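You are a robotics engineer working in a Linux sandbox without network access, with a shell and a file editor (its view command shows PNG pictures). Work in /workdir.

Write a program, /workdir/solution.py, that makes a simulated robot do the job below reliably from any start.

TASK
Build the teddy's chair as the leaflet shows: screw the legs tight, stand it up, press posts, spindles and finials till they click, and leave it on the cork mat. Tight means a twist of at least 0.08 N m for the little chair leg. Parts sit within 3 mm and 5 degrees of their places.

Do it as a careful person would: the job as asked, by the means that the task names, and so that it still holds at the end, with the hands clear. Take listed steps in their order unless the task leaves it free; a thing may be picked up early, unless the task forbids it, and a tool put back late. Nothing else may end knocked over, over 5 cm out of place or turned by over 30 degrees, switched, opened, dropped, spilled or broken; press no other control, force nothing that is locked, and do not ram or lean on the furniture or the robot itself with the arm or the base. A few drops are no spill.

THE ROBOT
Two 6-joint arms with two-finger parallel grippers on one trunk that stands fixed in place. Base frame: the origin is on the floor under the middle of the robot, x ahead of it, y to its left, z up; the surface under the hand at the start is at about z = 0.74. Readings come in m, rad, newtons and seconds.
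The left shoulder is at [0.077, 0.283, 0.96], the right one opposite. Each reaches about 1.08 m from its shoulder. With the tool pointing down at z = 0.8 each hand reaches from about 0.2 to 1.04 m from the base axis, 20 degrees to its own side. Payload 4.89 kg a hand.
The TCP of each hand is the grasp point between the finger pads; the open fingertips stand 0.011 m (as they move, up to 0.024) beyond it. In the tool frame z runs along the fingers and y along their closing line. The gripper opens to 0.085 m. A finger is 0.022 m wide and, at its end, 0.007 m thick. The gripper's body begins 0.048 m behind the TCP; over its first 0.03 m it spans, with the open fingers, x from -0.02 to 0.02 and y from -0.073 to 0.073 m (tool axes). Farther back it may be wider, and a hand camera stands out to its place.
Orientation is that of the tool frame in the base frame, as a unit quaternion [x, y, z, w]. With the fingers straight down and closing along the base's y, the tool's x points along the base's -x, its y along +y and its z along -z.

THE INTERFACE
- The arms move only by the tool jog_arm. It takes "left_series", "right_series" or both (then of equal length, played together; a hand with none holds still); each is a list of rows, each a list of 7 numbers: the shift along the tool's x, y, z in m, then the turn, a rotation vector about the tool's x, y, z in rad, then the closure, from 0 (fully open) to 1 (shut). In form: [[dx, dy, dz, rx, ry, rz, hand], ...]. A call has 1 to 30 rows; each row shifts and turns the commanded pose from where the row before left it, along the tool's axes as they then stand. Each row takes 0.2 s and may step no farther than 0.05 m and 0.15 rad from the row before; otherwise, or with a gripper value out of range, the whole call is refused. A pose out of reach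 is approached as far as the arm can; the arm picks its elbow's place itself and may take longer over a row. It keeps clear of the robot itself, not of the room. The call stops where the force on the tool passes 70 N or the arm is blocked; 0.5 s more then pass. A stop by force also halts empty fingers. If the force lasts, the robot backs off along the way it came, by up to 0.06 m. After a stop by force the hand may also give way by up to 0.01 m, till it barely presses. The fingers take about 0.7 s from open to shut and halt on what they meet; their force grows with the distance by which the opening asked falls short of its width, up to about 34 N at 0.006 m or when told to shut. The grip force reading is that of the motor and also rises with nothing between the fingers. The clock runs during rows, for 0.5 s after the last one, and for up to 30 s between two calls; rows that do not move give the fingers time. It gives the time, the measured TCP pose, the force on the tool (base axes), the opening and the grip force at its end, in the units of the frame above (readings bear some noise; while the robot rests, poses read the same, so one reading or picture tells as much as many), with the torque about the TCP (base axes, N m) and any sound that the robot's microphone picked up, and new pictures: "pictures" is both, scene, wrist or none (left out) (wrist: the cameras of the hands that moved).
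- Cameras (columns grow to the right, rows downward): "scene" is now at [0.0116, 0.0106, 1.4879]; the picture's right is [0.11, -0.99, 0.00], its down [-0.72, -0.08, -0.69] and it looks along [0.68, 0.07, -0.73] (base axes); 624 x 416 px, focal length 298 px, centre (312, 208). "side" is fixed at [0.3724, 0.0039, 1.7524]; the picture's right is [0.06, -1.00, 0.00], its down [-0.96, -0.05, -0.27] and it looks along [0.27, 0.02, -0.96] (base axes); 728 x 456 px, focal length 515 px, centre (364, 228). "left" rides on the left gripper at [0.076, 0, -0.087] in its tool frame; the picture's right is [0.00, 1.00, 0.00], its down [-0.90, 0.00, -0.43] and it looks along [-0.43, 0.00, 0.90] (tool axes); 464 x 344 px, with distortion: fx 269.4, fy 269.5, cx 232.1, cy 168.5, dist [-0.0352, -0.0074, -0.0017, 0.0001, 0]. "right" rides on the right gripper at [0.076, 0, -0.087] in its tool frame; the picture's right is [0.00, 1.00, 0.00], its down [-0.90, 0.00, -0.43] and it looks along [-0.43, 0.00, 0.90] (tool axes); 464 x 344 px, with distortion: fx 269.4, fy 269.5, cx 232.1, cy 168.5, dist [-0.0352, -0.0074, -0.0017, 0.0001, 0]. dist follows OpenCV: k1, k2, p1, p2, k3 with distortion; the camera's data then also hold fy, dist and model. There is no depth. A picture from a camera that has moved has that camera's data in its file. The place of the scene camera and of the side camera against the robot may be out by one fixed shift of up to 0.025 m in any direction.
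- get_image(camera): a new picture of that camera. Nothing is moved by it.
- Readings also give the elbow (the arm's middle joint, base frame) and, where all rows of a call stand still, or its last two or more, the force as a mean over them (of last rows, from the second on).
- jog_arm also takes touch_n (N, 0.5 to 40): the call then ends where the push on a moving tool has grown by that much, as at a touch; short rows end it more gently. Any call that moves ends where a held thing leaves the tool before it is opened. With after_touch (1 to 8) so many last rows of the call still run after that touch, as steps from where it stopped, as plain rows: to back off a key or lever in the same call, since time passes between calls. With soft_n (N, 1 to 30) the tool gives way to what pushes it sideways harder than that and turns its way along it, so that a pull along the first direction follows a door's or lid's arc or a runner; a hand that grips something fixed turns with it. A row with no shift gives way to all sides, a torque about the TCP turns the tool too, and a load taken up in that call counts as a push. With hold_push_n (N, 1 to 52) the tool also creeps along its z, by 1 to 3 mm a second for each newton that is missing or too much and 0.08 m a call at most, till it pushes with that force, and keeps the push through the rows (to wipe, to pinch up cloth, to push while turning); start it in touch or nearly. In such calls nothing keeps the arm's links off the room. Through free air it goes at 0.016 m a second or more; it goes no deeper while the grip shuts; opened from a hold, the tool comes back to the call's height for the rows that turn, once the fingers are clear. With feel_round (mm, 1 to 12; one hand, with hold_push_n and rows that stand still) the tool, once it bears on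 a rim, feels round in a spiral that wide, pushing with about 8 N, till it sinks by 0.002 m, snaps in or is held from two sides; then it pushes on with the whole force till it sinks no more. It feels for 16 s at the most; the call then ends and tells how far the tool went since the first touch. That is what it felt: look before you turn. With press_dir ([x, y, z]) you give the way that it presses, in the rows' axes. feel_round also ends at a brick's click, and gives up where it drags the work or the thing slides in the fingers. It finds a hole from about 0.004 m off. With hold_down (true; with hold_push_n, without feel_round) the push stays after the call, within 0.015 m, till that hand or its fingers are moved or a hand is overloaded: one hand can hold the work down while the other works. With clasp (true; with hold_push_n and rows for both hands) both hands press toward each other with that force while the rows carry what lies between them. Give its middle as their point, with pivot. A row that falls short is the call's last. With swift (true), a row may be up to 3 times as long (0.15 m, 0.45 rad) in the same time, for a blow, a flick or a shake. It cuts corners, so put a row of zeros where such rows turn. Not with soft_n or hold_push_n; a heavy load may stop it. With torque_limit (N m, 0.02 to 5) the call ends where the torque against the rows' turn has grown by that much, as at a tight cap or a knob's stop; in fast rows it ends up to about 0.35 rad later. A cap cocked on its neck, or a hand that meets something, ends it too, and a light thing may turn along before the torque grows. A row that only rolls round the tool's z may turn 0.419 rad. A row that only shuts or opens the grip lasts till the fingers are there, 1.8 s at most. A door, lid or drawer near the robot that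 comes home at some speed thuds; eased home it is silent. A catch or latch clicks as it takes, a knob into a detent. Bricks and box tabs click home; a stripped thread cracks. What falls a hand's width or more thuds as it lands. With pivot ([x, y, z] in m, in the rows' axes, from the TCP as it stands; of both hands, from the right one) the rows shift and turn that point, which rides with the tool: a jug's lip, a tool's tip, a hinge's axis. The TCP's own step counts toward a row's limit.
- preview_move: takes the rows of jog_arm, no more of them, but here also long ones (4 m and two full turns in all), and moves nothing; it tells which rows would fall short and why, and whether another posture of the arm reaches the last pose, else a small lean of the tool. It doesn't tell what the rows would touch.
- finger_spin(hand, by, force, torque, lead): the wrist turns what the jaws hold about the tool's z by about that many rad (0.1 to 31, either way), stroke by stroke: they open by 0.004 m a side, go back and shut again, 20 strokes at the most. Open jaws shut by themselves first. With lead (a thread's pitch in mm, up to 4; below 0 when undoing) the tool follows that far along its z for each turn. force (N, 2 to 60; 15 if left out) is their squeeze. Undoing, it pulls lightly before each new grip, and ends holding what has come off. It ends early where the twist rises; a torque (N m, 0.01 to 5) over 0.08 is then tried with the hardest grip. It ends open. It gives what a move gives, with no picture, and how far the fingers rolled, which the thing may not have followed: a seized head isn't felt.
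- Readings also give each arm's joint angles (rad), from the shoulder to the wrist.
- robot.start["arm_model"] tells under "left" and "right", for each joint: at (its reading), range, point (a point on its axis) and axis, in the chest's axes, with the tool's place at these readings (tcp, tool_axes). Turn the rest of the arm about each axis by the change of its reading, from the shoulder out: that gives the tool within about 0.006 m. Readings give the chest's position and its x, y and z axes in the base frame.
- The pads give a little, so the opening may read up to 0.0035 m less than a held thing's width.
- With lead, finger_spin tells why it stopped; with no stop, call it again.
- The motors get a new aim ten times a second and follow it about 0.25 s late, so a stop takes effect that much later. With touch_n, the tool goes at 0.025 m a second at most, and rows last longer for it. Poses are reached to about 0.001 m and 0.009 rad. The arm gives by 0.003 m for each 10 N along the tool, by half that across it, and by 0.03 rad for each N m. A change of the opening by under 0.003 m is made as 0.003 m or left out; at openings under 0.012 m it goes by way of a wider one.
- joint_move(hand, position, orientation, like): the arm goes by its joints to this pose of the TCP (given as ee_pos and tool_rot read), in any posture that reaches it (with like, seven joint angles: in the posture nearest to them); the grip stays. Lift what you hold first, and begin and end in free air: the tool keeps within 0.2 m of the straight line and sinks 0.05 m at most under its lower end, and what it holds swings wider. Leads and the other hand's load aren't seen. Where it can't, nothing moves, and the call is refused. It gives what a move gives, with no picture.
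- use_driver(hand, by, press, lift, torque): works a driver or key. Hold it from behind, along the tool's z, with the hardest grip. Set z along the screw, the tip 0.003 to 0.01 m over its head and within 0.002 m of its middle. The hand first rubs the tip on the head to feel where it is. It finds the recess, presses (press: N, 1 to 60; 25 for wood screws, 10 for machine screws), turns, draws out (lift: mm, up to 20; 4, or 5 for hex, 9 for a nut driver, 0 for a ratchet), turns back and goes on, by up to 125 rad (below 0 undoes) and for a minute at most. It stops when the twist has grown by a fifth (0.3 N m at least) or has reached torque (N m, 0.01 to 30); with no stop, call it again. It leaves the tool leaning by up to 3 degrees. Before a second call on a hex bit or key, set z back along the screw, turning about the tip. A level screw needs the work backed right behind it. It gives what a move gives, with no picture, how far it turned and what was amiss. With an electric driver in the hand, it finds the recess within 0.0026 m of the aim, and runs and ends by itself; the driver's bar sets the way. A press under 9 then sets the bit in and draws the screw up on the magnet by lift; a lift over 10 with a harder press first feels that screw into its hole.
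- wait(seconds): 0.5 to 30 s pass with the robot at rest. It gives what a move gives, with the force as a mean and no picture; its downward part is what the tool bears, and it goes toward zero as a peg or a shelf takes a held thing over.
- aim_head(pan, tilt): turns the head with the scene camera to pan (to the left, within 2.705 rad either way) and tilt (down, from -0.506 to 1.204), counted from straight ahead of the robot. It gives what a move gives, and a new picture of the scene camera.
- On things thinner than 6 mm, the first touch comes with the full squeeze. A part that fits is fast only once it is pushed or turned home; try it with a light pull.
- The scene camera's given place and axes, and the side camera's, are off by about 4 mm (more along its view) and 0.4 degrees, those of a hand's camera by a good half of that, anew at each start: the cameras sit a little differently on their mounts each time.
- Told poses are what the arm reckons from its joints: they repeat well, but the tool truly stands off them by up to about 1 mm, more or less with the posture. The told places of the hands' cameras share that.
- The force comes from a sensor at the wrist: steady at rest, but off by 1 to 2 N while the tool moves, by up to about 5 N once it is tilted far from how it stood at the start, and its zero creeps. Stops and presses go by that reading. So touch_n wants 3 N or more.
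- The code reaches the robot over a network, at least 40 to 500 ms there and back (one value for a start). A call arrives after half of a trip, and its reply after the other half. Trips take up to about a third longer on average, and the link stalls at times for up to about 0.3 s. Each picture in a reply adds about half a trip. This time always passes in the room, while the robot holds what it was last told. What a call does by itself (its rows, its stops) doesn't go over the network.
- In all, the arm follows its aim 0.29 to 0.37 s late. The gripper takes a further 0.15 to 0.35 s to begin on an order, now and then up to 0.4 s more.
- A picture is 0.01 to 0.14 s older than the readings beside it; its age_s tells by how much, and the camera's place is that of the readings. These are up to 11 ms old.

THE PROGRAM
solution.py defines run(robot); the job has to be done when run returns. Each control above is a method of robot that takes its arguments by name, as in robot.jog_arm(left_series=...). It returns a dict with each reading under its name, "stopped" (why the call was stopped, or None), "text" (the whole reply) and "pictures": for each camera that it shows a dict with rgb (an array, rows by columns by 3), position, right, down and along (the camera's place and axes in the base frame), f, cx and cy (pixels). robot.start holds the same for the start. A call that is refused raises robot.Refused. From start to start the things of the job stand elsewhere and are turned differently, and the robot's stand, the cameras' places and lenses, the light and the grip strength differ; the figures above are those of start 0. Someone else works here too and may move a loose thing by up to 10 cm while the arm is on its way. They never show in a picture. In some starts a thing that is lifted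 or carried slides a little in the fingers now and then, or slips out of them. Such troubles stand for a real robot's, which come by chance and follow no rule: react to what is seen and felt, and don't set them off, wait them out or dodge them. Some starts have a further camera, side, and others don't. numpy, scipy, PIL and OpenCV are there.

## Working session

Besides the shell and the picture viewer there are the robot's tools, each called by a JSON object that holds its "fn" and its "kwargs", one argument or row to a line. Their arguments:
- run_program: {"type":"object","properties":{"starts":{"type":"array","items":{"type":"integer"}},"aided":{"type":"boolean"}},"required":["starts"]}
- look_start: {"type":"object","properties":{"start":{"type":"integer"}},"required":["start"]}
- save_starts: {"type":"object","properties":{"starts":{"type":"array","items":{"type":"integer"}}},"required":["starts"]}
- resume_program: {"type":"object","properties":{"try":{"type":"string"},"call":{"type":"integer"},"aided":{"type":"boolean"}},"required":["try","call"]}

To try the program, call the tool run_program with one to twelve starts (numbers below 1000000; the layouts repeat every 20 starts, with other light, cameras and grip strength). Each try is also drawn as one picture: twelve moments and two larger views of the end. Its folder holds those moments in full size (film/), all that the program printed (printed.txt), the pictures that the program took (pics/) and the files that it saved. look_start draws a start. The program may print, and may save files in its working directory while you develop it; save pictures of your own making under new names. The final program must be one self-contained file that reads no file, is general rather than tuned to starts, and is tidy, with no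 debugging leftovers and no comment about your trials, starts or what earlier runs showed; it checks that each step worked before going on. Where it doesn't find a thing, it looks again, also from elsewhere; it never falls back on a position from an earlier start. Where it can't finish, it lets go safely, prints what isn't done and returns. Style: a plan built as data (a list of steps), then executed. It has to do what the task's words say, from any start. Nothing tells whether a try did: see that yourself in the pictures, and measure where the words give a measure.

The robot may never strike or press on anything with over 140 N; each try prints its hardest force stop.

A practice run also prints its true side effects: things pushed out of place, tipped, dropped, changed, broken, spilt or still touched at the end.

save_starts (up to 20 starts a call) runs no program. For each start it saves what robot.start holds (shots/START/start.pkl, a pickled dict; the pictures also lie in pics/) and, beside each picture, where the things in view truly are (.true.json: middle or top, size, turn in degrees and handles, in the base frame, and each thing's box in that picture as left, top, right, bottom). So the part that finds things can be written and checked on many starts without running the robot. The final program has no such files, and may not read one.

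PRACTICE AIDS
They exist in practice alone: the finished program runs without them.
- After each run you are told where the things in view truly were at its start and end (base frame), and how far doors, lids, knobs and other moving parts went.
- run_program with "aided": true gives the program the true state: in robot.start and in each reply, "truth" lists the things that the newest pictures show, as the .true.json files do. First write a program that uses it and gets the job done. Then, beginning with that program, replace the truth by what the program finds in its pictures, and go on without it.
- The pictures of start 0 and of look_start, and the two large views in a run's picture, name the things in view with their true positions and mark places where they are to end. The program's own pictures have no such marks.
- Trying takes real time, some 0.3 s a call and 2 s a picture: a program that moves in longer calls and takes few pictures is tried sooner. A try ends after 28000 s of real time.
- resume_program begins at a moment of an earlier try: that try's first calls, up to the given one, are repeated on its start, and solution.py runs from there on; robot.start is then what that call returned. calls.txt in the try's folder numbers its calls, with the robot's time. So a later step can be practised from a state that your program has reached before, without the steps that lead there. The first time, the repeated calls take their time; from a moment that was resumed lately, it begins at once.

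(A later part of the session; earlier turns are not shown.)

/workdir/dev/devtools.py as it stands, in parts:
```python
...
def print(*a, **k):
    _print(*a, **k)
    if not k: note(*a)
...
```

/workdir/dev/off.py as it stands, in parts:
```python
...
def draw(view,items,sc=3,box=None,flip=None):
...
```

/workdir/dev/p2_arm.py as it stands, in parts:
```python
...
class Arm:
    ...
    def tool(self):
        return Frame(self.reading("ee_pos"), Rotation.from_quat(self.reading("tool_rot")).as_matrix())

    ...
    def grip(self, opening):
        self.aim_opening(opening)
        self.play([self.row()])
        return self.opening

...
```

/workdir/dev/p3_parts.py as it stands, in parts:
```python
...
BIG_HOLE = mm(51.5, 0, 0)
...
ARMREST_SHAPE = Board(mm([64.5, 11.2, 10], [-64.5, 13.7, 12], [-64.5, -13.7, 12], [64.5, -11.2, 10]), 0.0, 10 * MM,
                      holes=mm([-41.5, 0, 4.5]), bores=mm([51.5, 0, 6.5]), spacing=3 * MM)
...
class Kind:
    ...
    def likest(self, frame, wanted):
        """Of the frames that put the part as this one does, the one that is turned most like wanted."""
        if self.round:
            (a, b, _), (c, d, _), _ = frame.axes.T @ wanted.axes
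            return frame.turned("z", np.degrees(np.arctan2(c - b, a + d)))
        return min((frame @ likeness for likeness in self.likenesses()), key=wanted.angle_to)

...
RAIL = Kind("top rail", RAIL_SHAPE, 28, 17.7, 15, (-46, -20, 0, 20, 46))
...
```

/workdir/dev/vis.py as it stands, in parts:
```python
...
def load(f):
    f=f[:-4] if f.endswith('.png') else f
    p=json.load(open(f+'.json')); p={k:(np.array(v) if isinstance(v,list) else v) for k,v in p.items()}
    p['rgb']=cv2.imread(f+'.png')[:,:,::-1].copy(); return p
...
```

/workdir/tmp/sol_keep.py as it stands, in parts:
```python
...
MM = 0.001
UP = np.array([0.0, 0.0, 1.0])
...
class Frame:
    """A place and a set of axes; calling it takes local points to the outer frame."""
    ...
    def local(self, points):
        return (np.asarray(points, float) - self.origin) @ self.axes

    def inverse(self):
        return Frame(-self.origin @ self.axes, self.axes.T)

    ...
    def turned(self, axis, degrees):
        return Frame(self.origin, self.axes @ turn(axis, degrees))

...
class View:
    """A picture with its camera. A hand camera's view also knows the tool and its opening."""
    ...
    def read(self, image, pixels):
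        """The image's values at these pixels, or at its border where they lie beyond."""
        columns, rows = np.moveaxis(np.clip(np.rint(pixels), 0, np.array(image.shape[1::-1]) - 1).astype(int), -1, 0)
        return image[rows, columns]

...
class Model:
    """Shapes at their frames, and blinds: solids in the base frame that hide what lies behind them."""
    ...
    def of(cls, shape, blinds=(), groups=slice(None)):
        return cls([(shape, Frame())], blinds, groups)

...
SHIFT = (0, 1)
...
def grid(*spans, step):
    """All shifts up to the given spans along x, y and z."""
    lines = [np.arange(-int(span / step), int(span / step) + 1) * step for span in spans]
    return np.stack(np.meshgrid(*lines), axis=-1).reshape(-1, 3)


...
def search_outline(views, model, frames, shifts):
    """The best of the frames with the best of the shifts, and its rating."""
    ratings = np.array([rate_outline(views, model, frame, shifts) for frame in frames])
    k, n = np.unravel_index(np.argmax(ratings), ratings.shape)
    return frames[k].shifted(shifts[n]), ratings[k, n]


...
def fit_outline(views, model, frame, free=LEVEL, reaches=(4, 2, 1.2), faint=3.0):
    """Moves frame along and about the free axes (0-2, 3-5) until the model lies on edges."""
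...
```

```bash
cd /workdir && cat > tmp/x5.py <<'P'
exec(open('/workdir/tmp/x4.py').read().split("if __name__")[0])
ims=[]
for c in C:
    if (c['run'],c['n']) not in (('023_start23',819),('051_start52',1028),('023_start25',803)): continue
    v=view(c); f0=RAIL.likest(v.tool@Frame(*c['held']),v.tool@RAIL.grip.inverse())
    shifts=grid(24*MM,0,12*MM,step=MM)-UP*8*MM
    t=time.time()
    frame,rating=search_outline([v],model,[f0.turned('y',p) for p in range(-15,16,3)],shifts@f0.axes.T)
    b=fit_outline([v],model,frame,(0,1,2,4,5),(2,1.5,1,0.8))
    print(c['run'],c['old'],c['true'],round(rating,2),f0.local(b.frame.origin)/MM,np.degrees(Rotation.from_matrix(f0.axes.T@b.frame.axes).as_rotvec()),b.share,b.shares,time.time()-t)
    ims.append(draw(v,[(model,b.frame)],3,flip=False)[:,450:950])
cv2.imwrite('tmp/a.png',np.hstack(ims))
P
python3 tmp/x5.py
cat > tmp/x6.py <<'P'
exec(open('/workdir/dev/off.py').read())
C=[c for c in pickle.load(open('/workdir/tmp/heldviews.pkl','rb')) if c['part'] in (8,9)]
def view(c): return View(c['picture'],Frame(*c['tool']),Frame(*c['mount']),c['opening'])
model=Model.of(ARMREST_SHAPE)
for c in C:
    v=view(c); f0=v.tool@Frame(*c['held'])
    fr,_=search_outline([v],model,[f0],grid(24*MM,0,0,step=MM)@f0.axes.T)
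    old=fit_outline([v],model,fr,(0,1,4,5),(3,1.5,1)); oldb=fit_outline([v],Model.of(ARMREST_SHAPE,groups=slice(2,4)),old.frame,SHIFT,(1,0.8)).frame
    shifts=grid(24*MM,0,8*MM,step=MM)-UP*4*MM
    frame,rating=search_outline([v],model,[f0],shifts@f0.axes.T)
    b=fit_outline([v],model,frame,(0,1,2,4,5),(2,1.5,1,0.8)); nb=fit_outline([v],Model.of(ARMREST_SHAPE,groups=slice(2,4)),b.frame,SHIFT,(1,0.8)).frame
    rv=lambda f:np.degrees(Rotation.from_matrix(f0.axes.T@f.axes).as_rotvec())[1]
    H=lambda f:(f0.local(f(BIG_HOLE))-BIG_HOLE)/MM
    print(c['run'],c['n'],'old',H(oldb),round(rv(oldb),1),round(old.share,2),'new',H(nb),round(rv(nb),1),round(b.share,2),c['true'][16:45],[x[:40] for x in c['after'][-1:]])
P
python3 tmp/x6.py > tmp/x6.txt; awk 'NR%2==0' tmp/x6.txt | cut -c1-190
```

```text
023_start23 #819 t=2074.4 held 0.51 [0.46 0.   0.38] [-0.23  0.   28.1 ] [-25.51   0.24   0.  ] 0.6079571190283941 TRUEHELD [(array([-4.68,  0.14,  8.9 ]), 0)] seat [(array([ 0.08, -0.26, -9.  ]), 0.4, 0)] 0.3 [-26.28   0.23 -19.84] [ 0.   -7.78 -0.04] 0.5846153846153846 [0.53 0.46 0.33 1.  ] 0.28221559524536133
023_start25 #803 t=1817.5 held 0.8 [0.93 0.86 0.19] [-2.01  0.   28.5 ] [ 3.22 -0.03  0.06] 2.967729299347169 TRUEHELD [(array([-1.79, -0.09,  0.4 ]), 3)] seat [(array([-0.01, -0.01, -9.  ]), -0.7, 0)] 0.5 [ 2.26 -0.01 -0.11] [ 0.   -3.27  0.  ] 0.8795180722891566 [0.91 0.93 0.38 1.  ] 0.2753920555114746
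051_start52 #1028 t=2586.3 held 0.43 [0.51 0.   0.07] [ 0.48  0.   28.9 ] [-13.95   0.38   0.19] 7.461294034472185  0.13 [-15.61   0.73   6.03] [  0.07 -14.18  -0.52] 0.24861878453038674 [0.34 0.35 0.14 0.  ] 0.2758498191833496
022_start0 585 old [-0.06 -0.03 -0.03] 0.0 0.85 new [ 0.6  -0.03  2.27] -1.2 0.81 ([ 0.43, -0.18, -0.15]), 1)]  ['down [-1.15 -0.36 60.84] 0.3299999999999']
022_start0 696 old [0.02 0.05 0.03] -0.0 0.8 new [0.76 0.15 2.7 ] -1.3 0.81 ([0.09, 0.08, 0.18]), 1)] sea ['down [-0.64 -0.57 59.74] 0.8999999999999']
022_start14 467 old [-0.14 -0.02  0.08] -0.1 0.81 new [ 0.41 -0.04  2.06] -1.0 0.8 ([ 0.58,  0.71, -0.3 ]), 0)]  ['down [-0.44  0.26 60.68] 0.95']
022_start14 497 old [-0.05  0.02  0.08] -0.1 0.87 new [0.39 0.02 1.54] -0.8 0.87 ([0.3 , 0.35, 0.63]), 1)] sea ['down [-0.79  0.18 61.14] 1.91']
022_start17 439 old [-0.06  0.39  0.84] -0.9 0.68 new [-0.48  0.09  3.91] -2.5 0.71 ([-0.82,  0.18, -0.16]), 1)]  ['down [ 0.84  0.36 60.57] 1.4']
022_start17 484 old [-0.06  0.02  0.13] -0.1 0.82 new [0.61 0.03 2.78] -1.4 0.83 ([ 0.47, -0.14,  0.14]), 0)]  ['down [-0.42  0.35 59.69] 0.95']
022_start7 444 old [ 0.16  0.05 -0.1 ] 0.1 0.71 new [ 0.51 -0.04  0.72] -0.2 0.75 ([ 0.22,  0.02, -0.06]), 179) ['thread [ -0.09   0.48 122.06] False']
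022_start7 540 old [ 0.14  0.1  -0.19] 0.2 0.75 new [0.97 0.17 2.79] -1.2 0.79 ([ 0.54, -0.4 , -0.42]), 1)]  ['down [ 0.16 -0.13 59.91] 1.33']
023_start21 492 old [-0.06 -0.02  0.02] -0.0 0.81 new [ 0.4  -0.01  1.61] -0.7 0.82 ([ 1.1 , -0.16,  0.  ]), 1)]  ['down [-0.29 -0.63 60.16] -0.090000000000']
023_start21 544 old [-0.   -0.04  0.04] -0.0 0.76 new [ 0.64 -0.    2.22] -1.0 0.81 ([ 0.69, -0.26,  0.03]), 1)]  ['down [-1.06  0.06 60.38] 1.03']
023_start22 427 old [ 0.22 -0.07 -0.34] 0.4 0.8 new [ 0.86 -0.1   1.39] -0.5 0.82 ([-0.29, -0.1 , -0.19]), 1)]  ['down [ 0.27 -0.02 60.48] 0.6599999999999']
023_start22 467 old [-0.06 -0.36  0.11] -0.1 0.75 new [ 0.32 -0.42  1.38] -0.7 0.77 ([-0.52,  0.19, -0.3 ]), 0)]  ['down [-0.36 -0.37 60.59] 1.79']
023_start23 579 old [ 0.01 -0.01  0.05] -0.1 0.79 new [ 0.55 -0.01  1.73] -0.8 0.8 ([0.46, 0.67, 0.5 ]), 0)] sea ['thread [ -0.13  -0.09 125.08] True']
023_start23 682 old [-0.16  0.01  0.14] -0.2 0.86 new [0.64 0.04 2.13] -1.0 0.87 ([ 0.07,  0.66, -0.3 ]), 0)]  ['down [ 1.32  0.05 60.27] 0.8500000000000']
023_start23 715 old [ 0.07  0.03 -0.01] 0.0 0.85 new [0.59 0.03 1.64] -0.8 0.86 ([0.09, 0.39, 0.1 ]), 0)] sea ['down [-0.56 -0.28 60.05] 0.79']
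023_start25 597 old [-0.05 -0.03  0.07] -0.1 0.8 new [0.36 0.   1.55] -0.7 0.79 ([ 0.86, -0.35,  0.09]), 1)]  ['down [-0.36  0.09 60.95] 0.8500000000000']
023_start25 697 old [-0.09  1.61 -0.09] 0.1 0.61 new [-1.79  1.48  2.93] -2.9 0.66 ([-0.53,  0.56,  0.62]), 3)]  ['down [ 0.71  0.44 61.31] 1.23']
023_start26 394 old [-0.05 -0.01  0.01] -0.0 0.78 new [ 0.52 -0.01  2.  ] -1.0 0.75 ([ 0.68,  0.21, -0.21]), 1)]  ['down [-0.71 -0.14 60.08] 0.6499999999999']
023_start26 471 old [-0.31 -0.05 -0.28] 0.3 0.66 new [-0.44  0.03 -1.14] 0.5 0.68 ([ 0.9 , -0.89,  1.45]), 2)]  ['down [-0.58  0.33 60.25] 1.42']
023_start27 1930 old [-0.02 -0.05 -0.02] 0.0 0.77 new [ 0.57 -0.11  2.12] -1.0 0.83 ([ 0.6 ,  0.1 , -0.41]), 0)]  ['down [-0.67  0.28 60.52] 0.6900000000000']
023_start27 1973 old [-0.02 -0.08  0.89] -1.0 0.68 new [-0.28 -0.04  0.18] -0.5 0.68 ([ 0.89, -0.3 ,  2.16]), 2)]  ['down [ 0.35 -0.58 63.3 ] -0.030000000000']
023_start28 520 old [ 0.28  0.03 -0.44] 0.5 0.75 new [ 1.08 -0.01  1.85] -0.7 0.77 ([0.19, 1.03, 0.1 ]), 1)] sea ['down [ 0.28  0.66 59.9 ] 1.54']
023_start28 575 old [ 0.04 -0.17  0.13] -0.1 0.77 new [ 0.83 -0.24  3.12] -1.6 0.83 ([ 0.45,  1.07, -0.13]), 0)]  ['down [ 0.    0.37 60.48] -0.03']
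023_start30 517 old [-0.15 -0.07  0.06] -0.1 0.84 new [ 0.21 -0.13  1.37] -0.7 0.84 ([0.23, 0.07, 0.19]), 0)] sea ['down [-0.09  0.25 61.28] 0.3199999999999']
023_start30 624 old [-0.02  0.09  0.15] -0.2 0.72 new [0.46 0.12 2.01] -0.9 0.81 ([ 0.69, -0.81, -0.6 ]), 1)]  ['down [-0.57 -0.24 60.05] 0.54']
023_start32 479 old [-0.09 -0.04  0.  ] -0.0 0.84 new [ 0.41 -0.05  1.71] -0.8 0.84 ([-0.01,  0.53,  0.11]), 1)]  ['down [-0.96 -0.32 60.82] 0.24']
023_start32 515 old [-0.01 -0.02  0.07] -0.1 0.83 new [ 0.39 -0.03  1.59] -0.8 0.84 ([0.48, 0.  , 0.3 ]), 1)] sea ['down [-0.07 -0.06 61.01] 0.6']
026_start33 350 old [-0.11 -0.02  0.09] -0.1 0.82 new [0.46 0.02 1.86] -0.9 0.83  ['down [ 0.03  0.55 60.63] 0.86']
026_start33 399 old [-0.08 -0.07  0.07] -0.1 0.86 new [ 0.4  -0.1   1.65] -0.8 0.87  ['down [-0.8  -0.17 60.86] 0.47']
026_start34 318 old [-0.03 -0.03  0.19] -0.2 0.8 new [ 0.46 -0.01  1.96] -1.0 0.78  ['down [ 0.08 -0.32 61.03] 1.77']
026_start34 360 old [-0.03 -0.04  0.04] -0.0 0.89 new [ 0.59 -0.01  2.2 ] -1.1 0.87  ['down [-0.37 -0.19 60.57] 0.71']
026_start35 475 old [-0.13 -0.    0.17] -0.2 0.85 new [ 0.57 -0.04  2.4 ] -1.2 0.85  ['down [-0.02  0.14 61.04] 1.0']
026_start35 589 old [-0.03 -0.06 -0.02] 0.0 0.87 new [ 0.61 -0.05  2.19] -1.0 0.89  ['down [-0.22  0.58 60.23] 0.95']
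026_start36 325 old [-0.02 -0.02  0.08] -0.1 0.82 new [ 0.37 -0.06  1.61] -0.9 0.81  ['down [-0.16  0.28 60.77] 0.8300000000000']
026_start36 381 old [-0.67 -0.43  1.01] -1.1 0.74 new [-0.64 -0.43  1.4 ] -1.3 0.76  ['down [-0.53 -0.45 60.44] 1.7799999999999']
026_start37 322 old [-0.1  -0.03  0.17] -0.2 0.8 new [ 0.54 -0.01  2.33] -1.2 0.82  ['down [-0.6   0.17 60.23] 1.4599999999999']
026_start37 375 old [ 0.03 -0.04 -0.15] 0.2 0.9 new [ 0.4  -0.05  1.11] -0.4 0.92  ['down [-0.98  0.2  60.81] 0.6599999999999']
026_start38 346 old [-0.01  0.03  0.06] -0.1 0.78 new [0.38 0.05 1.61] -0.8 0.78  ['down [-0.53 -0.14 61.22] 0.9099999999999']
026_start38 380 old [-0.01  0.1   0.03] -0.0 0.78 new [0.63 0.19 2.46] -1.2 0.79  ['down [-0.27 -0.38 60.32] -0.160000000000']
026_start39 340 old [-0.13 -0.04  0.18] -0.2 0.79 new [0.29 0.02 1.48] -0.7 0.81  ['down [-0.46 -0.01 60.57] 0.69']
026_start39 398 old [-0.13  0.05  0.09] -0.1 0.77 new [0.04 0.07 0.7 ] -0.4 0.81  ['down [-0.22 -0.1  61.12] 0.8']
026_start40 348 old [-0.05  0.02  0.09] -0.1 0.79 new [0.49 0.03 2.09] -1.1 0.77  ['down [-0.52 -0.03 59.98] 0.56']
026_start40 407 old [ 0.06 -0.02 -0.03] 0.0 0.78 new [0.86 0.09 2.86] -1.4 0.79  ['down [-0.28  0.54 60.09] 1.0999999999999']
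026_start41 348 old [-0.13 -0.01 -0.26] 0.3 0.75 new [ 0.47 -0.08  1.71] -0.6 0.76  ['down [ 0.39 -0.37 60.16] 0.87']
026_start41 403 old [ 0.02 -0.22 -0.11] 0.1 0.79 new [ 0.07 -0.23  0.08] 0.0 0.8  ['down [ 1.02  0.09 60.93] 1.01']
026_start42 339 old [ 0.16  0.09 -0.22] 0.2 0.77 new [0.86 0.1  2.3 ] -1.0 0.77  ['down [ 0.57  0.77 59.89] 0.85']
026_start42 378 old [ 0.12  0.05 -0.2 ] 0.2 0.77 new [0.71 0.05 1.92] -0.8 0.79  ['down [ 0.01  0.36 60.61] 0.76']
026_start43 324 old [-0.12 -0.05  0.1 ] -0.1 0.83 new [ 0.34 -0.08  1.85] -0.9 0.83  ['down [ 0.04  0.16 60.22] -0.31']
026_start43 365 old [ 0.   -0.    0.04] -0.0 0.81 new [ 0.22 -0.03  0.94] -0.4 0.89  ['down [-0.96 -0.4  60.3 ] 0.43']
026_start44 383 old [-0.06 -0.02  0.06] -0.1 0.77 new [ 0.74 -0.06  2.8 ] -1.3 0.76  ['down [-0.9   0.03 60.06] 0.2900000000000']
026_start44 414 old [0.08 0.21 0.05] -0.1 0.7 new [0.68 0.24 2.31] -1.0 0.7  ['down [-0.24  0.36 60.37] 0.69']
043_start37 362 old [-0.07  0.    0.04] -0.0 0.88 new [0.49 0.01 2.18] -1.1 0.9 ([ 0.36, -0.04, -0.3 ]), 0)]  ['down [-0.22 -0.14 60.37] 1.0100000000000']
048_start33 403 old [ 1.73  0.09 -2.77] 3.1 0.43 new [ -0.72   0.07 -11.9 ] 7.0 0.87  []
048_start33 439 old [-0.08 -0.02  0.04] -0.0 0.85 new [0.8  0.01 3.15] -1.6 0.87 ([-0.34,  0.39,  0.  ]), 0)]  ['down [-0.24  0.17 60.08] 0.53']
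048_start33 478 old [0.01 0.05 0.07] -0.1 0.88 new [0.73 0.05 2.41] -1.1 0.86 ([0.19, 0.22, 0.31]), 0)] sea ['down [-0.32 -0.3  60.3 ] 0.66']
048_start36 341 old [-0.03  0.01  0.06] -0.1 0.82 new [ 0.6  -0.03  2.34] -1.2 0.8 ([ 0.75, -0.15, -0.01]), 1)]  ['down [-0.85 -0.68 60.63] 0.8900000000000']
048_start36 428 old [-0.02  0.   -0.02] 0.0 0.81 new [0.57 0.   2.25] -1.0 0.85 ([ 0.23, -0.11, -0.15]), 179) ['thread [ -0.43   0.12 121.96] False']
048_start41 522 old [-0.06 -0.01 -0.17] 0.2 0.75 new [ 0.66 -0.1   2.66] -1.4 0.75 ([ 0.91, -0.1 ,  0.5 ]), 1)]  ['down [ 0.13 -0.48 60.19] 1.33']
048_start41 604 old [ 0.01 -0.09 -0.04] 0.0 0.76 new [ 0.42 -0.14  1.48] -0.8 0.77 ([ 0.15, -0.26,  0.6 ]), 0)]  ['down [ 0.28  0.3  60.34] 1.6599999999999']
048_start45 412 old [-0.18  0.02  0.05] -0.1 0.77 new [ 0.32 -0.    1.62] -0.7 0.79 ([0.08, 0.46, 0.02]), 0)] sea ['down [-0.18  0.82 60.37] 1.06']
048_start45 453 old [ 0.   -0.03 -0.02] 0.0 0.87 new [ 0.32 -0.03  0.97] -0.5 0.85 ([-0.06,  0.92,  0.23]), 1)]  ['down [-0.    0.27 61.33] 0.1500000000000']
048_start48 355 old [ 0.58  0.07 -0.39] 0.4 0.76 new [ 1.09 -0.04  1.82] -0.5 0.73 ([ 0.4 , -0.16, -0.3 ]), 1)]  ['down [ 0.69  0.05 60.63] 1.55']
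048_start48 399 old [-0.16 -0.23  0.27] -0.3 0.74 new [ 0.52 -0.38  2.48] -1.4 0.7 ([-0.05, -0.95,  0.1 ]), 0)]  ['down [-0.68  0.6  60.34] 1.23']
048_start51 686 old [-0.07 -0.04  0.05] -0.1 0.72 new [ 0.34 -0.09  1.57] -0.8 0.72 ([ 0.22,  0.16, -0.4 ]), 1)]  ['down [-1.24  0.37 60.65] 0.5899999999999']
048_start51 726 old [-0.05  0.1  -0.37] 0.4 0.75 new [0.11 0.12 0.16] 0.1 0.77 ([ 0.07, -0.38,  0.82]), 1)]  ['down [-0.31 -0.11 60.57] 0.7399999999999']
048_start52 685 old [-0.32 -0.04  1.49] -1.7 0.59 new [-0.54  0.45 -7.3 ] 2.6 0.67 ([-0.24,  0.18,  5.5 ]), 4)]  ['down [ 0.45  0.19 62.71] 1.4100000000000']
048_start52 734 old [ 0.03 -0.03 -0.11] 0.1 0.81 new [ 0.01 -0.03 -0.2 ] 0.2 0.83 ([ 0.09, -0.38,  0.85]), 2)]  ['down [-1.53  0.65 61.17] 1.1099999999999']
048_start52 811 old [-0.12 -0.01  0.13] -0.1 0.8 new [1.76 0.01 4.18] -2.0 0.83 ([ 0.51,  0.49, -0.44]), 1)]  ['down [ 0.58 -0.14 59.56] 0.98']
048_start54 526 old [ 0.09  0.69 -0.89] 1.0 0.65 new [0.12 0.02 3.06] -1.4 0.86 ([ 0.82,  0.37, -0.07]), 1)]  ['down [ 0.19  0.46 59.85] 0.62']
048_start54 556 old [-0.01 -0.   -0.  ] 0.0 0.89 new [0.62 0.02 2.24] -1.1 0.88 ([ 0.03, -0.25, -0.1 ]), 0)]  ['thread [ -0.24  -0.14 121.81] False']
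048_start56 375 old [-0.07 -0.03  0.08] -0.1 0.77 new [ 0.42 -0.09  1.82] -1.0 0.79 ([ 0.38,  0.14, -0.  ]), 1)]  ['down [-0.78  0.63 60.56] 0.58']
048_start56 417 old [ 0.    0.03 -0.04] 0.0 0.81 new [0.58 0.15 1.6 ] -0.7 0.85 ([0.85, 0.58, 0.29]), 0)] sea ['down [-1.08 -0.18 60.92] 0.86']
```

View /workdir/tmp/a.png

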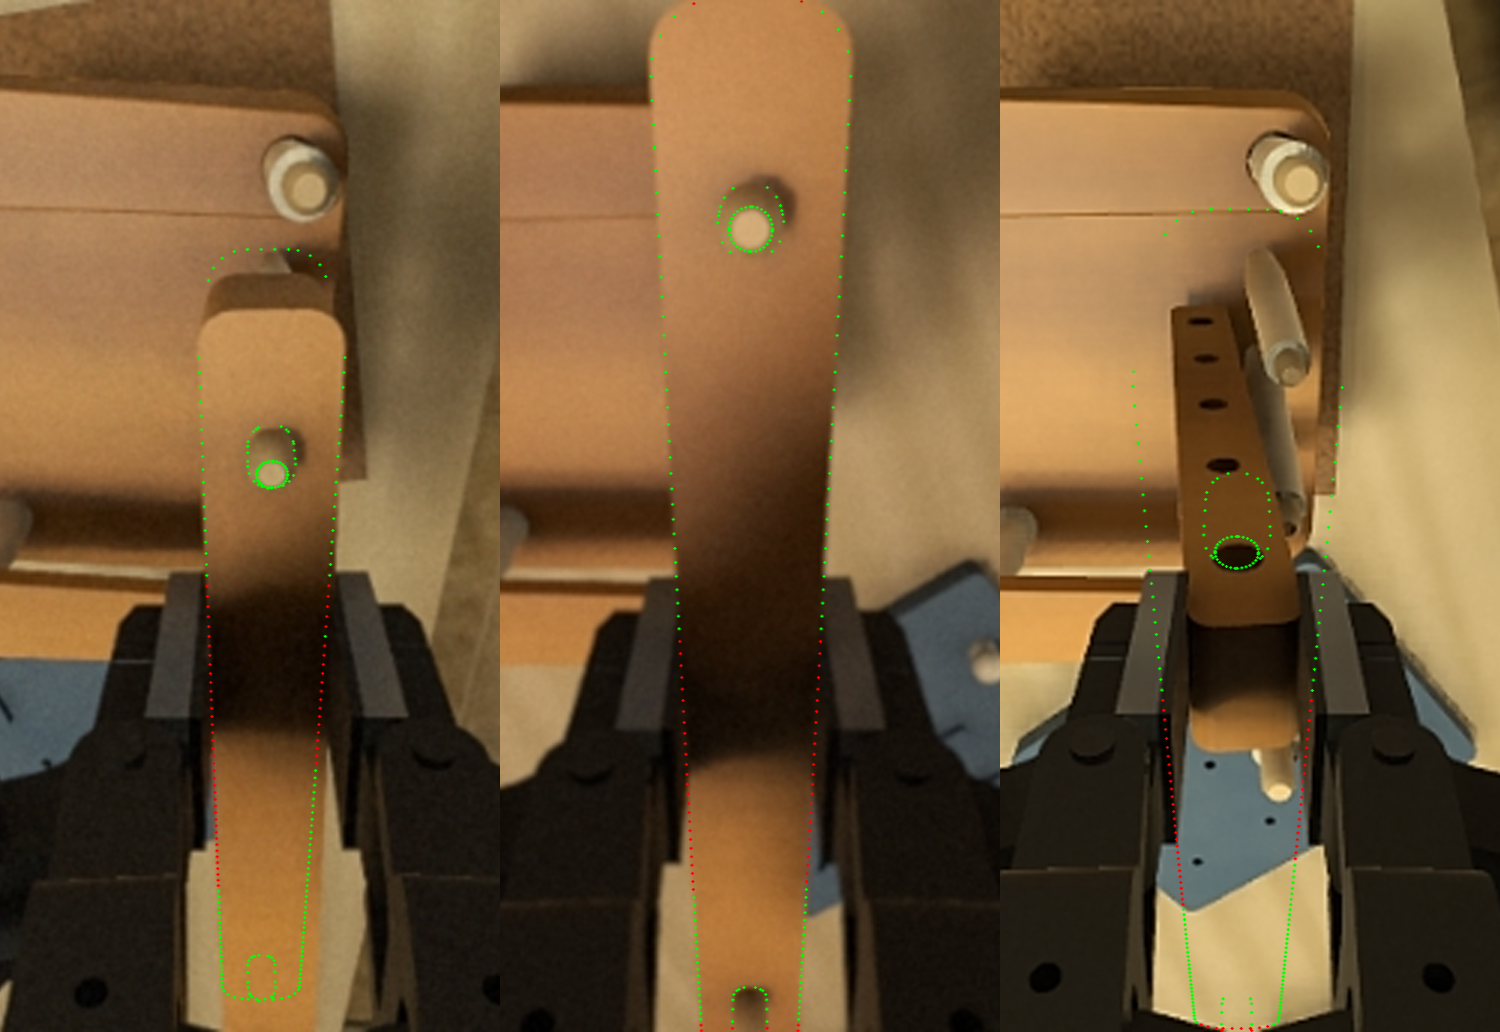

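```bash
cd /workdir && md5sum solution.py tmp/clean_053.py && wc -l solution.py && ls && ls dev tmp | head -150
```

```text
1e735c29d4f092d66e75d5fbe53ea831  solution.py
1e735c29d4f092d66e75d5fbe53ea831  tmp/clean_053.py
2480 solution.py
__pycache__
dev
dev_bak_022
dev_bak_023
dev_bak_026
dev_bak_028
dev_bak_048
pics
runs
shots
solution.py
start0
tmp
dev:
ba1.py
build.sh
cases.py
devtools.py
e1.py
e10.py
e11.py
e12.py
e13.py
e14.py
e15.py
e16.py
e17.py
e2.py
e3.py
e4.py
e5.py
e6.py
e7.py
e8.py
e9.py
ed.py
final.py
lib0.py
lint.py
mont.py
off.py
old
p1_vision.py
p2_arm.py
p3_parts.py
p4_bench.py
p4z_scan.py
p5_search.py
p5z_mover.py
p6_handling.py
p7_fitting.py
p8_job.py
profs.py
profs2.py
reach.py
rs.sh
show.sh
slides.py
t1.py
views.py
vis.py

tmp:
a.png
a.txt
a1.py
a2.py
a3.py
a4.py
a5.py
a6.py
a7.py
a8.py
a9.py
ax1.py
ax2.py
b.png
b.txt
c1.py
c1.txt
c2.txt
c3a.txt
c3b.txt
cases.pkl
cl.py
clean.py
clean_028.py
clean_044.py
clean_048.py
clean_053.py
collect.py
cov.py
cov2.py
cov3.py
cov4.py
cov4_a1.txt
cov4_a2.txt
cov4_b1.txt
cov4_b2.txt
cova.txt
covb.txt
dbg1.py
dbg2.py
drops.py
e1.py
e2.py
e3.py
e4.py
e49.py
e5.py
e50.py
e51.py
e6.py
ends053.png
exp1.py
exp2.py
f1.py
flat_cases.pkl
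h1.py
h2.py
h3.py
h4.py
h5.py
held.pkl
held_views.py
heldcases.pkl
heldviews.pkl
l1.py
l2.py
leaflets.pkl
lf1.py
lf2.py
lf3.py
lf4.py
m1.py
m1_0.txt
m1_1.txt
m1_2.txt
m1_3.txt
m48.png
mem1.py
moved.py
moved2.py
mv.py
n1.py
o.png
o1.txt
o2.txt
pass_cmp.py
probe.py
probe58.py
probe58b.py
prof.py
r1.py
r66.png
railset.py
replay.py
s1.py
s1a.txt
s1b.txt
s2.py
s520.txt
s58.png
```

```bash
cd /workdir && cat dev/p7_fitting.py
```

```text
# ---------------------------------------------------------------- fitting a part

STROKE, SLOW_STROKE = 2.8, 1.3
THREAD_TURN, FREE_TURN, THREAD_DEPTH = 25.1, 24.3, 4 * MM
TIGHT_TWIST = 0.13
SNAP_DEPTH = 2 * MM


class Fitter(Handler):
    """Puts parts on the chair."""

    def tool_at_home(self, part):
        return self.seat @ part.home @ self.arms[part.hand].held.inverse()

    def follow_load(self, arm, view):
        """Sees how the part now sits in the fingers."""
        kind, frame = arm.load.kind, view.tool @ arm.held
        if kind is LEG:
            fit = fit_outline([view], Model.of(LEG_COLLAR_SHAPE), frame, SHIFT, (2.5, 1.5, 1))
            log("collar", fit.share, (fit.frame.origin - frame.origin) / MM)
            frame = fit.frame if fit.share > 0.5 else frame
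        elif not kind.round:
            model = Model.of(kind.shape)
            frame, _ = search_outline([view], model, [frame], grid(24 * MM, 0, 0, step=MM) @ frame.axes.T)
            fit = fit_outline([view], model, frame, (0, 1, 4, 5), (3, 1.5, 1))
            log("held", round(fit.share, 2), fit.shares, arm.held.origin / MM, (view.tool @ arm.held).local(fit.frame.origin) / MM, fit.frame.angle_to(frame))
            if fit.share < 0.45:
                arm.misses += 1
                raise Trouble(f"the {kind.name} does not sit well in the hand")
            if kind is ARMREST:
                frame = fit_outline([view], Model.of(kind.shape, groups=slice(2, 4)), fit.frame, SHIFT, (1, 0.8)).frame
            else:
                slide = (view.tool @ arm.held).local(fit.frame.origin) * [1, 0, 0]
                frame = view.tool @ arm.held @ Frame(slide * (abs(slide[0]) > 1.5 * MM))
        arm.held = view.tool.inverse() @ frame
        truth(arm)

    def bring(self, part):
        """Holds the part a little over its place, with both freshly seen; gives the force in free air."""
        arm, kind = self.arms[part.hand], part.kind
        for _ in range(2):
            self.carry(arm, arm.within_reach(self.tool_at_home(part).raised(kind.lead + kind.slack)))
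            view = arm.look()
            self.follow_load(arm, view)
            if self.follow_seat(arm, view):
                break
        else:
            raise Trouble("the seat is not seen well enough")
        free, above = arm.reading("force")[2], self.tool_at_home(part).raised(kind.lead + 5 * MM)
        arm.move(arm.within_reach(above.raised(kind.slack - 8 * MM)), pace=0.02)
        if not arm.creep_to(above, touch=4, pace=2.5 * MM):
            arm.settle(above, arm.held.origin, 0.35 * MM if kind is LEG else 0.6 * MM, tries=8)
        return free

    def set_in(self, part, rest):
        """Brings the part and lowers it until it rests about so high over its place, or clicks."""
        arm, clicks = self.arms[part.hand], self.body.clicks
        free = self.bring(part)
        home = self.tool_at_home(part).origin[2]

        def is_in():
            return self.body.clicks > clicks or touched and arm.tool.origin[2] < home + rest + 2.5 * MM

        touched = arm.reading("force")[2] > free + 4 or arm.lower_to(home - 3 * MM)
        log("touch", touched, (arm.tool.origin - self.tool_at_home(part).origin) / MM)
        if arm.misses and touched and not is_in() and arm.tool.origin[2] < home + part.kind.lead + 3 * MM:
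            arm.play([arm.row()] * 6, hold_push_n=8, feel_round=3)
            log("felt", (arm.tool.origin - self.tool_at_home(part).origin) / MM)
        if not is_in():
            self.gauge(part)
            raise Trouble(f"the {part.kind.name} did not go in")
        return free

    def gauge(self, part):
        """Touches down beside the part's place, to feel how far it sticks out of the fingers."""
        arm, kind = self.arms[part.hand], part.kind
        home = self.tool_at_home(part)
        if kind.round:
            aside = self.seat.axes @ unit(part.home.origin * ([0, -1, 0] if kind is FINIAL else [-1, -1, 0]))
            contact = home.origin[2] - kind.shape.bottom
        else:
            aside, contact = (self.seat @ part.home).axes[:, 0], home.origin[2] + kind.lead
        arm.slide(UP * (max(contact - arm.tool.origin[2], 0) + 20 * MM), 4 * MM)
        arm.slide(aside * (30 if kind is FINIAL else 14) * MM, 6 * MM)
        if arm.lower_to(home.origin[2] - 12 * MM):
            slide = arm.tool.origin[2] - contact
            log("gauge", slide / MM)
            if abs(slide) > 1.5 * MM:
                arm.held = arm.held.raised(slide)

    def take_by_leg(self, arm, leg, yaw):
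        """Grips a leg of the upturned chair, with the tool so turned against the seat."""
        grip = Frame(leg.home(LEG.grip.origin), pointing_down(yaw))
        arm.aim_opening(45 * MM)
        view = self.look_from(arm, arm.within_reach((self.seat @ grip).raised(85 * MM)))
        check(self.follow_seat(arm, view), "the seat has moved")
        arm.move((self.seat @ grip).raised(70 * MM), pace=0.025)
        check(not arm.creep_to(self.seat @ grip, touch=6), "something is in the way of a leg")
        arm.settle(self.seat @ grip)
        return abs(arm.grip(0) - LEG.width) < 2.5 * MM

    def screw_in(self, part):
        """Turns a leg in, stroke by stroke and the last of it slowly, until the twist stops the hand."""
        self.fetch(part)
        arm = self.arms[part.hand]
        if part.fitted:
            held = self.take_by_leg(arm, part, 0)
        else:
            self.set_in(part, THREAD_DEPTH)
            part.fitted, part.turned, arm.load, held = True, 0.0, None, True
        home = self.seat @ part.home @ LEG.grip
        for _ in range(10):
            if not held:
                part.stray, part.fitted, part.lost = self.frame_of(part), False, True
                raise Trouble("a leg did not stay in its hole")
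            start = arm.roll
            fast = np.clip(FREE_TURN - part.turned, 0, abs(STROKE - start))
            slow = min(abs(STROKE - start) - fast, SLOW_STROKE)
            stopped = arm.play(arm.rolling(fast) + arm.rolling(slow, 0.08), hold_push_n=9,
                               torque_limit=TIGHT_TWIST)["stopped"]
            part.turned += arm.roll - start
            log("turned", round(part.turned, 2), (arm.tool.origin - home.origin) / MM, arm.reading("ft_torque"), stopped)
            if stopped and arm.tool.origin[2] < home.origin[2] + 2 * MM:
                if part.turned > FREE_TURN + 0.5 or not fast:
                    return self.let_go(arm, part)
                part.turned = max(part.turned, FREE_TURN)
            arm.grip(30 * MM)
            arm.play([arm.row()] + arm.rolling(-STROKE - arm.roll))
            rise = THREAD_DEPTH * max(0, 1 - part.turned / THREAD_TURN)
            arm.settle(Frame(home.origin + UP * rise, pointing_down(arm.tool.yaw)))
            held = abs(arm.grip(0) - LEG.width) < 2.5 * MM
        raise Trouble("a leg did not come tight")

    def press_in(self, part):
        """Presses the part until it clicks: by the grip, then with shut fingers on its top."""
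        self.fetch(part)
        arm, clicks = self.arms[part.hand], self.body.clicks
        if not part.fitted:
            free = self.set_in(part, SNAP_DEPTH)
            self.press(arm, (13, 21), clicks, free)
            part.fitted = True
            self.let_go(arm, part)
        if self.body.clicks == clicks:
            top = part.home @ part.kind.grip.at_height(part.kind.shape.top + FINGER_REACH)
            arm.aim_opening(40 * MM)
            view = self.look_from(arm, arm.within_reach((self.seat @ top).raised(16 * MM)))
            check(self.follow_seat(arm, view), "the chair has moved")
            top = self.seat @ top
            arm.grip(0)
            arm.move(top.raised(8 * MM))
            arm.settle(top.raised(8 * MM))
            free = arm.reading("force")[2]
            if not arm.lower_to(top.origin[2] - 4 * MM):
                part.stray, part.fitted, part.lost = self.frame_of(part), False, True
                raise Trouble(f"the {part.kind.name} is not in its place")
            self.press(arm, (25, 33, 42, 52), clicks, free)
            arm.slide(UP * 20 * MM, 10 * MM)
        check(self.body.clicks > clicks, f"the {part.kind.name} did not click")

    def press(self, arm, forces, clicks, free):
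        for force in forces:
            if self.body.clicks > clicks:
                break
            arm.push(force)
            log("push", force, arm.tool.origin / MM, arm.reading("force"))
        arm.ease_off(free)

    def thread_on(self, part):
        """Lowers an armrest over its back post, aiming through its hole, and onto its arm post."""
        self.fetch(part)
        if part.fitted:
            return
        arm = self.arms[part.hand]
        self.bring(part)
        post = self.seat @ part.home @ Frame(BIG_HOLE - UP * ARMREST_HEIGHT)

        def over(height, aside=(0, 0)):
            return post @ Frame([*aside, height] - BIG_HOLE) @ arm.held.inverse()

        def height():
            return post.local(arm.tool(hole))[2]

        hole = arm.held(BIG_HOLE)
        arm.lower_to(over(140 * MM).origin[2], touch=3)
        view = arm.look()
        self.follow_load(arm, view)
        hole = arm.held(BIG_HOLE)
        peg = Model.of(POST_HEAD_SHAPE, [(ARMREST_SHAPE, view.tool @ arm.held)])
        fit = fit_outline([view], peg, post, SHIFT, (1.5, 1, 0.8))
        log("peg", round(fit.share, 2), post.local(fit.frame.origin) / MM)
        if fit.share > 0.6 and post.distance_to(fit.frame) < 1.5 * MM:
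            post = fit.frame
        arm.lower_to(over(RAIL_HEIGHT + 3 * MM).origin[2], touch=3)
        angles = np.radians(np.arange(0, 360, 60))
        for aside in [(0, 0), (0, 0), *0.6 * MM * np.c_[np.cos(angles), np.sin(angles)]]:
            arm.settle(over(RAIL_HEIGHT + 2.5 * MM, aside), hole, 0.25 * MM, tries=10)
            free, blocked = arm.upward_force(), False
            while height() > RAIL_HEIGHT - 2.5 * MM and not blocked:
                blocked = arm.upward_force(0.8 * MM) - free > 1.2
                trace("step", post.local(arm.tool(hole)) / MM)
            log("thread", post.local(arm.tool(hole)) / MM, blocked)
            if not blocked:
                break
            arm.slide(UP * 2.5 * MM, 3 * MM)
        for _ in range(0 if blocked else 3):
            arm.lower_to(over(ARMREST_HEIGHT - 3 * MM).origin[2], touch=3, pace=2 * MM)
            log("down", post.local(arm.tool(hole)) / MM, arm.reading("force")[2] - free)
            if height() < ARMREST_HEIGHT + 2 * MM:
                break
        else:
            self.gauge(part)
            raise Trouble("an armrest did not go down onto its posts")
        self.press(arm, (8,), self.body.clicks, free)
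        part.fitted = True
        self.let_go(arm, part)

    def lay_on(self, part):
        """Sets the top rail onto the posts and spindles."""
        self.fetch(part)
        if part.fitted:
            return
        arm = self.arms[part.hand]
        free = self.set_in(part, 0.0)
        self.press(arm, (10,), self.body.clicks, free)
        part.fitted = True
        self.let_go(arm, part)
```

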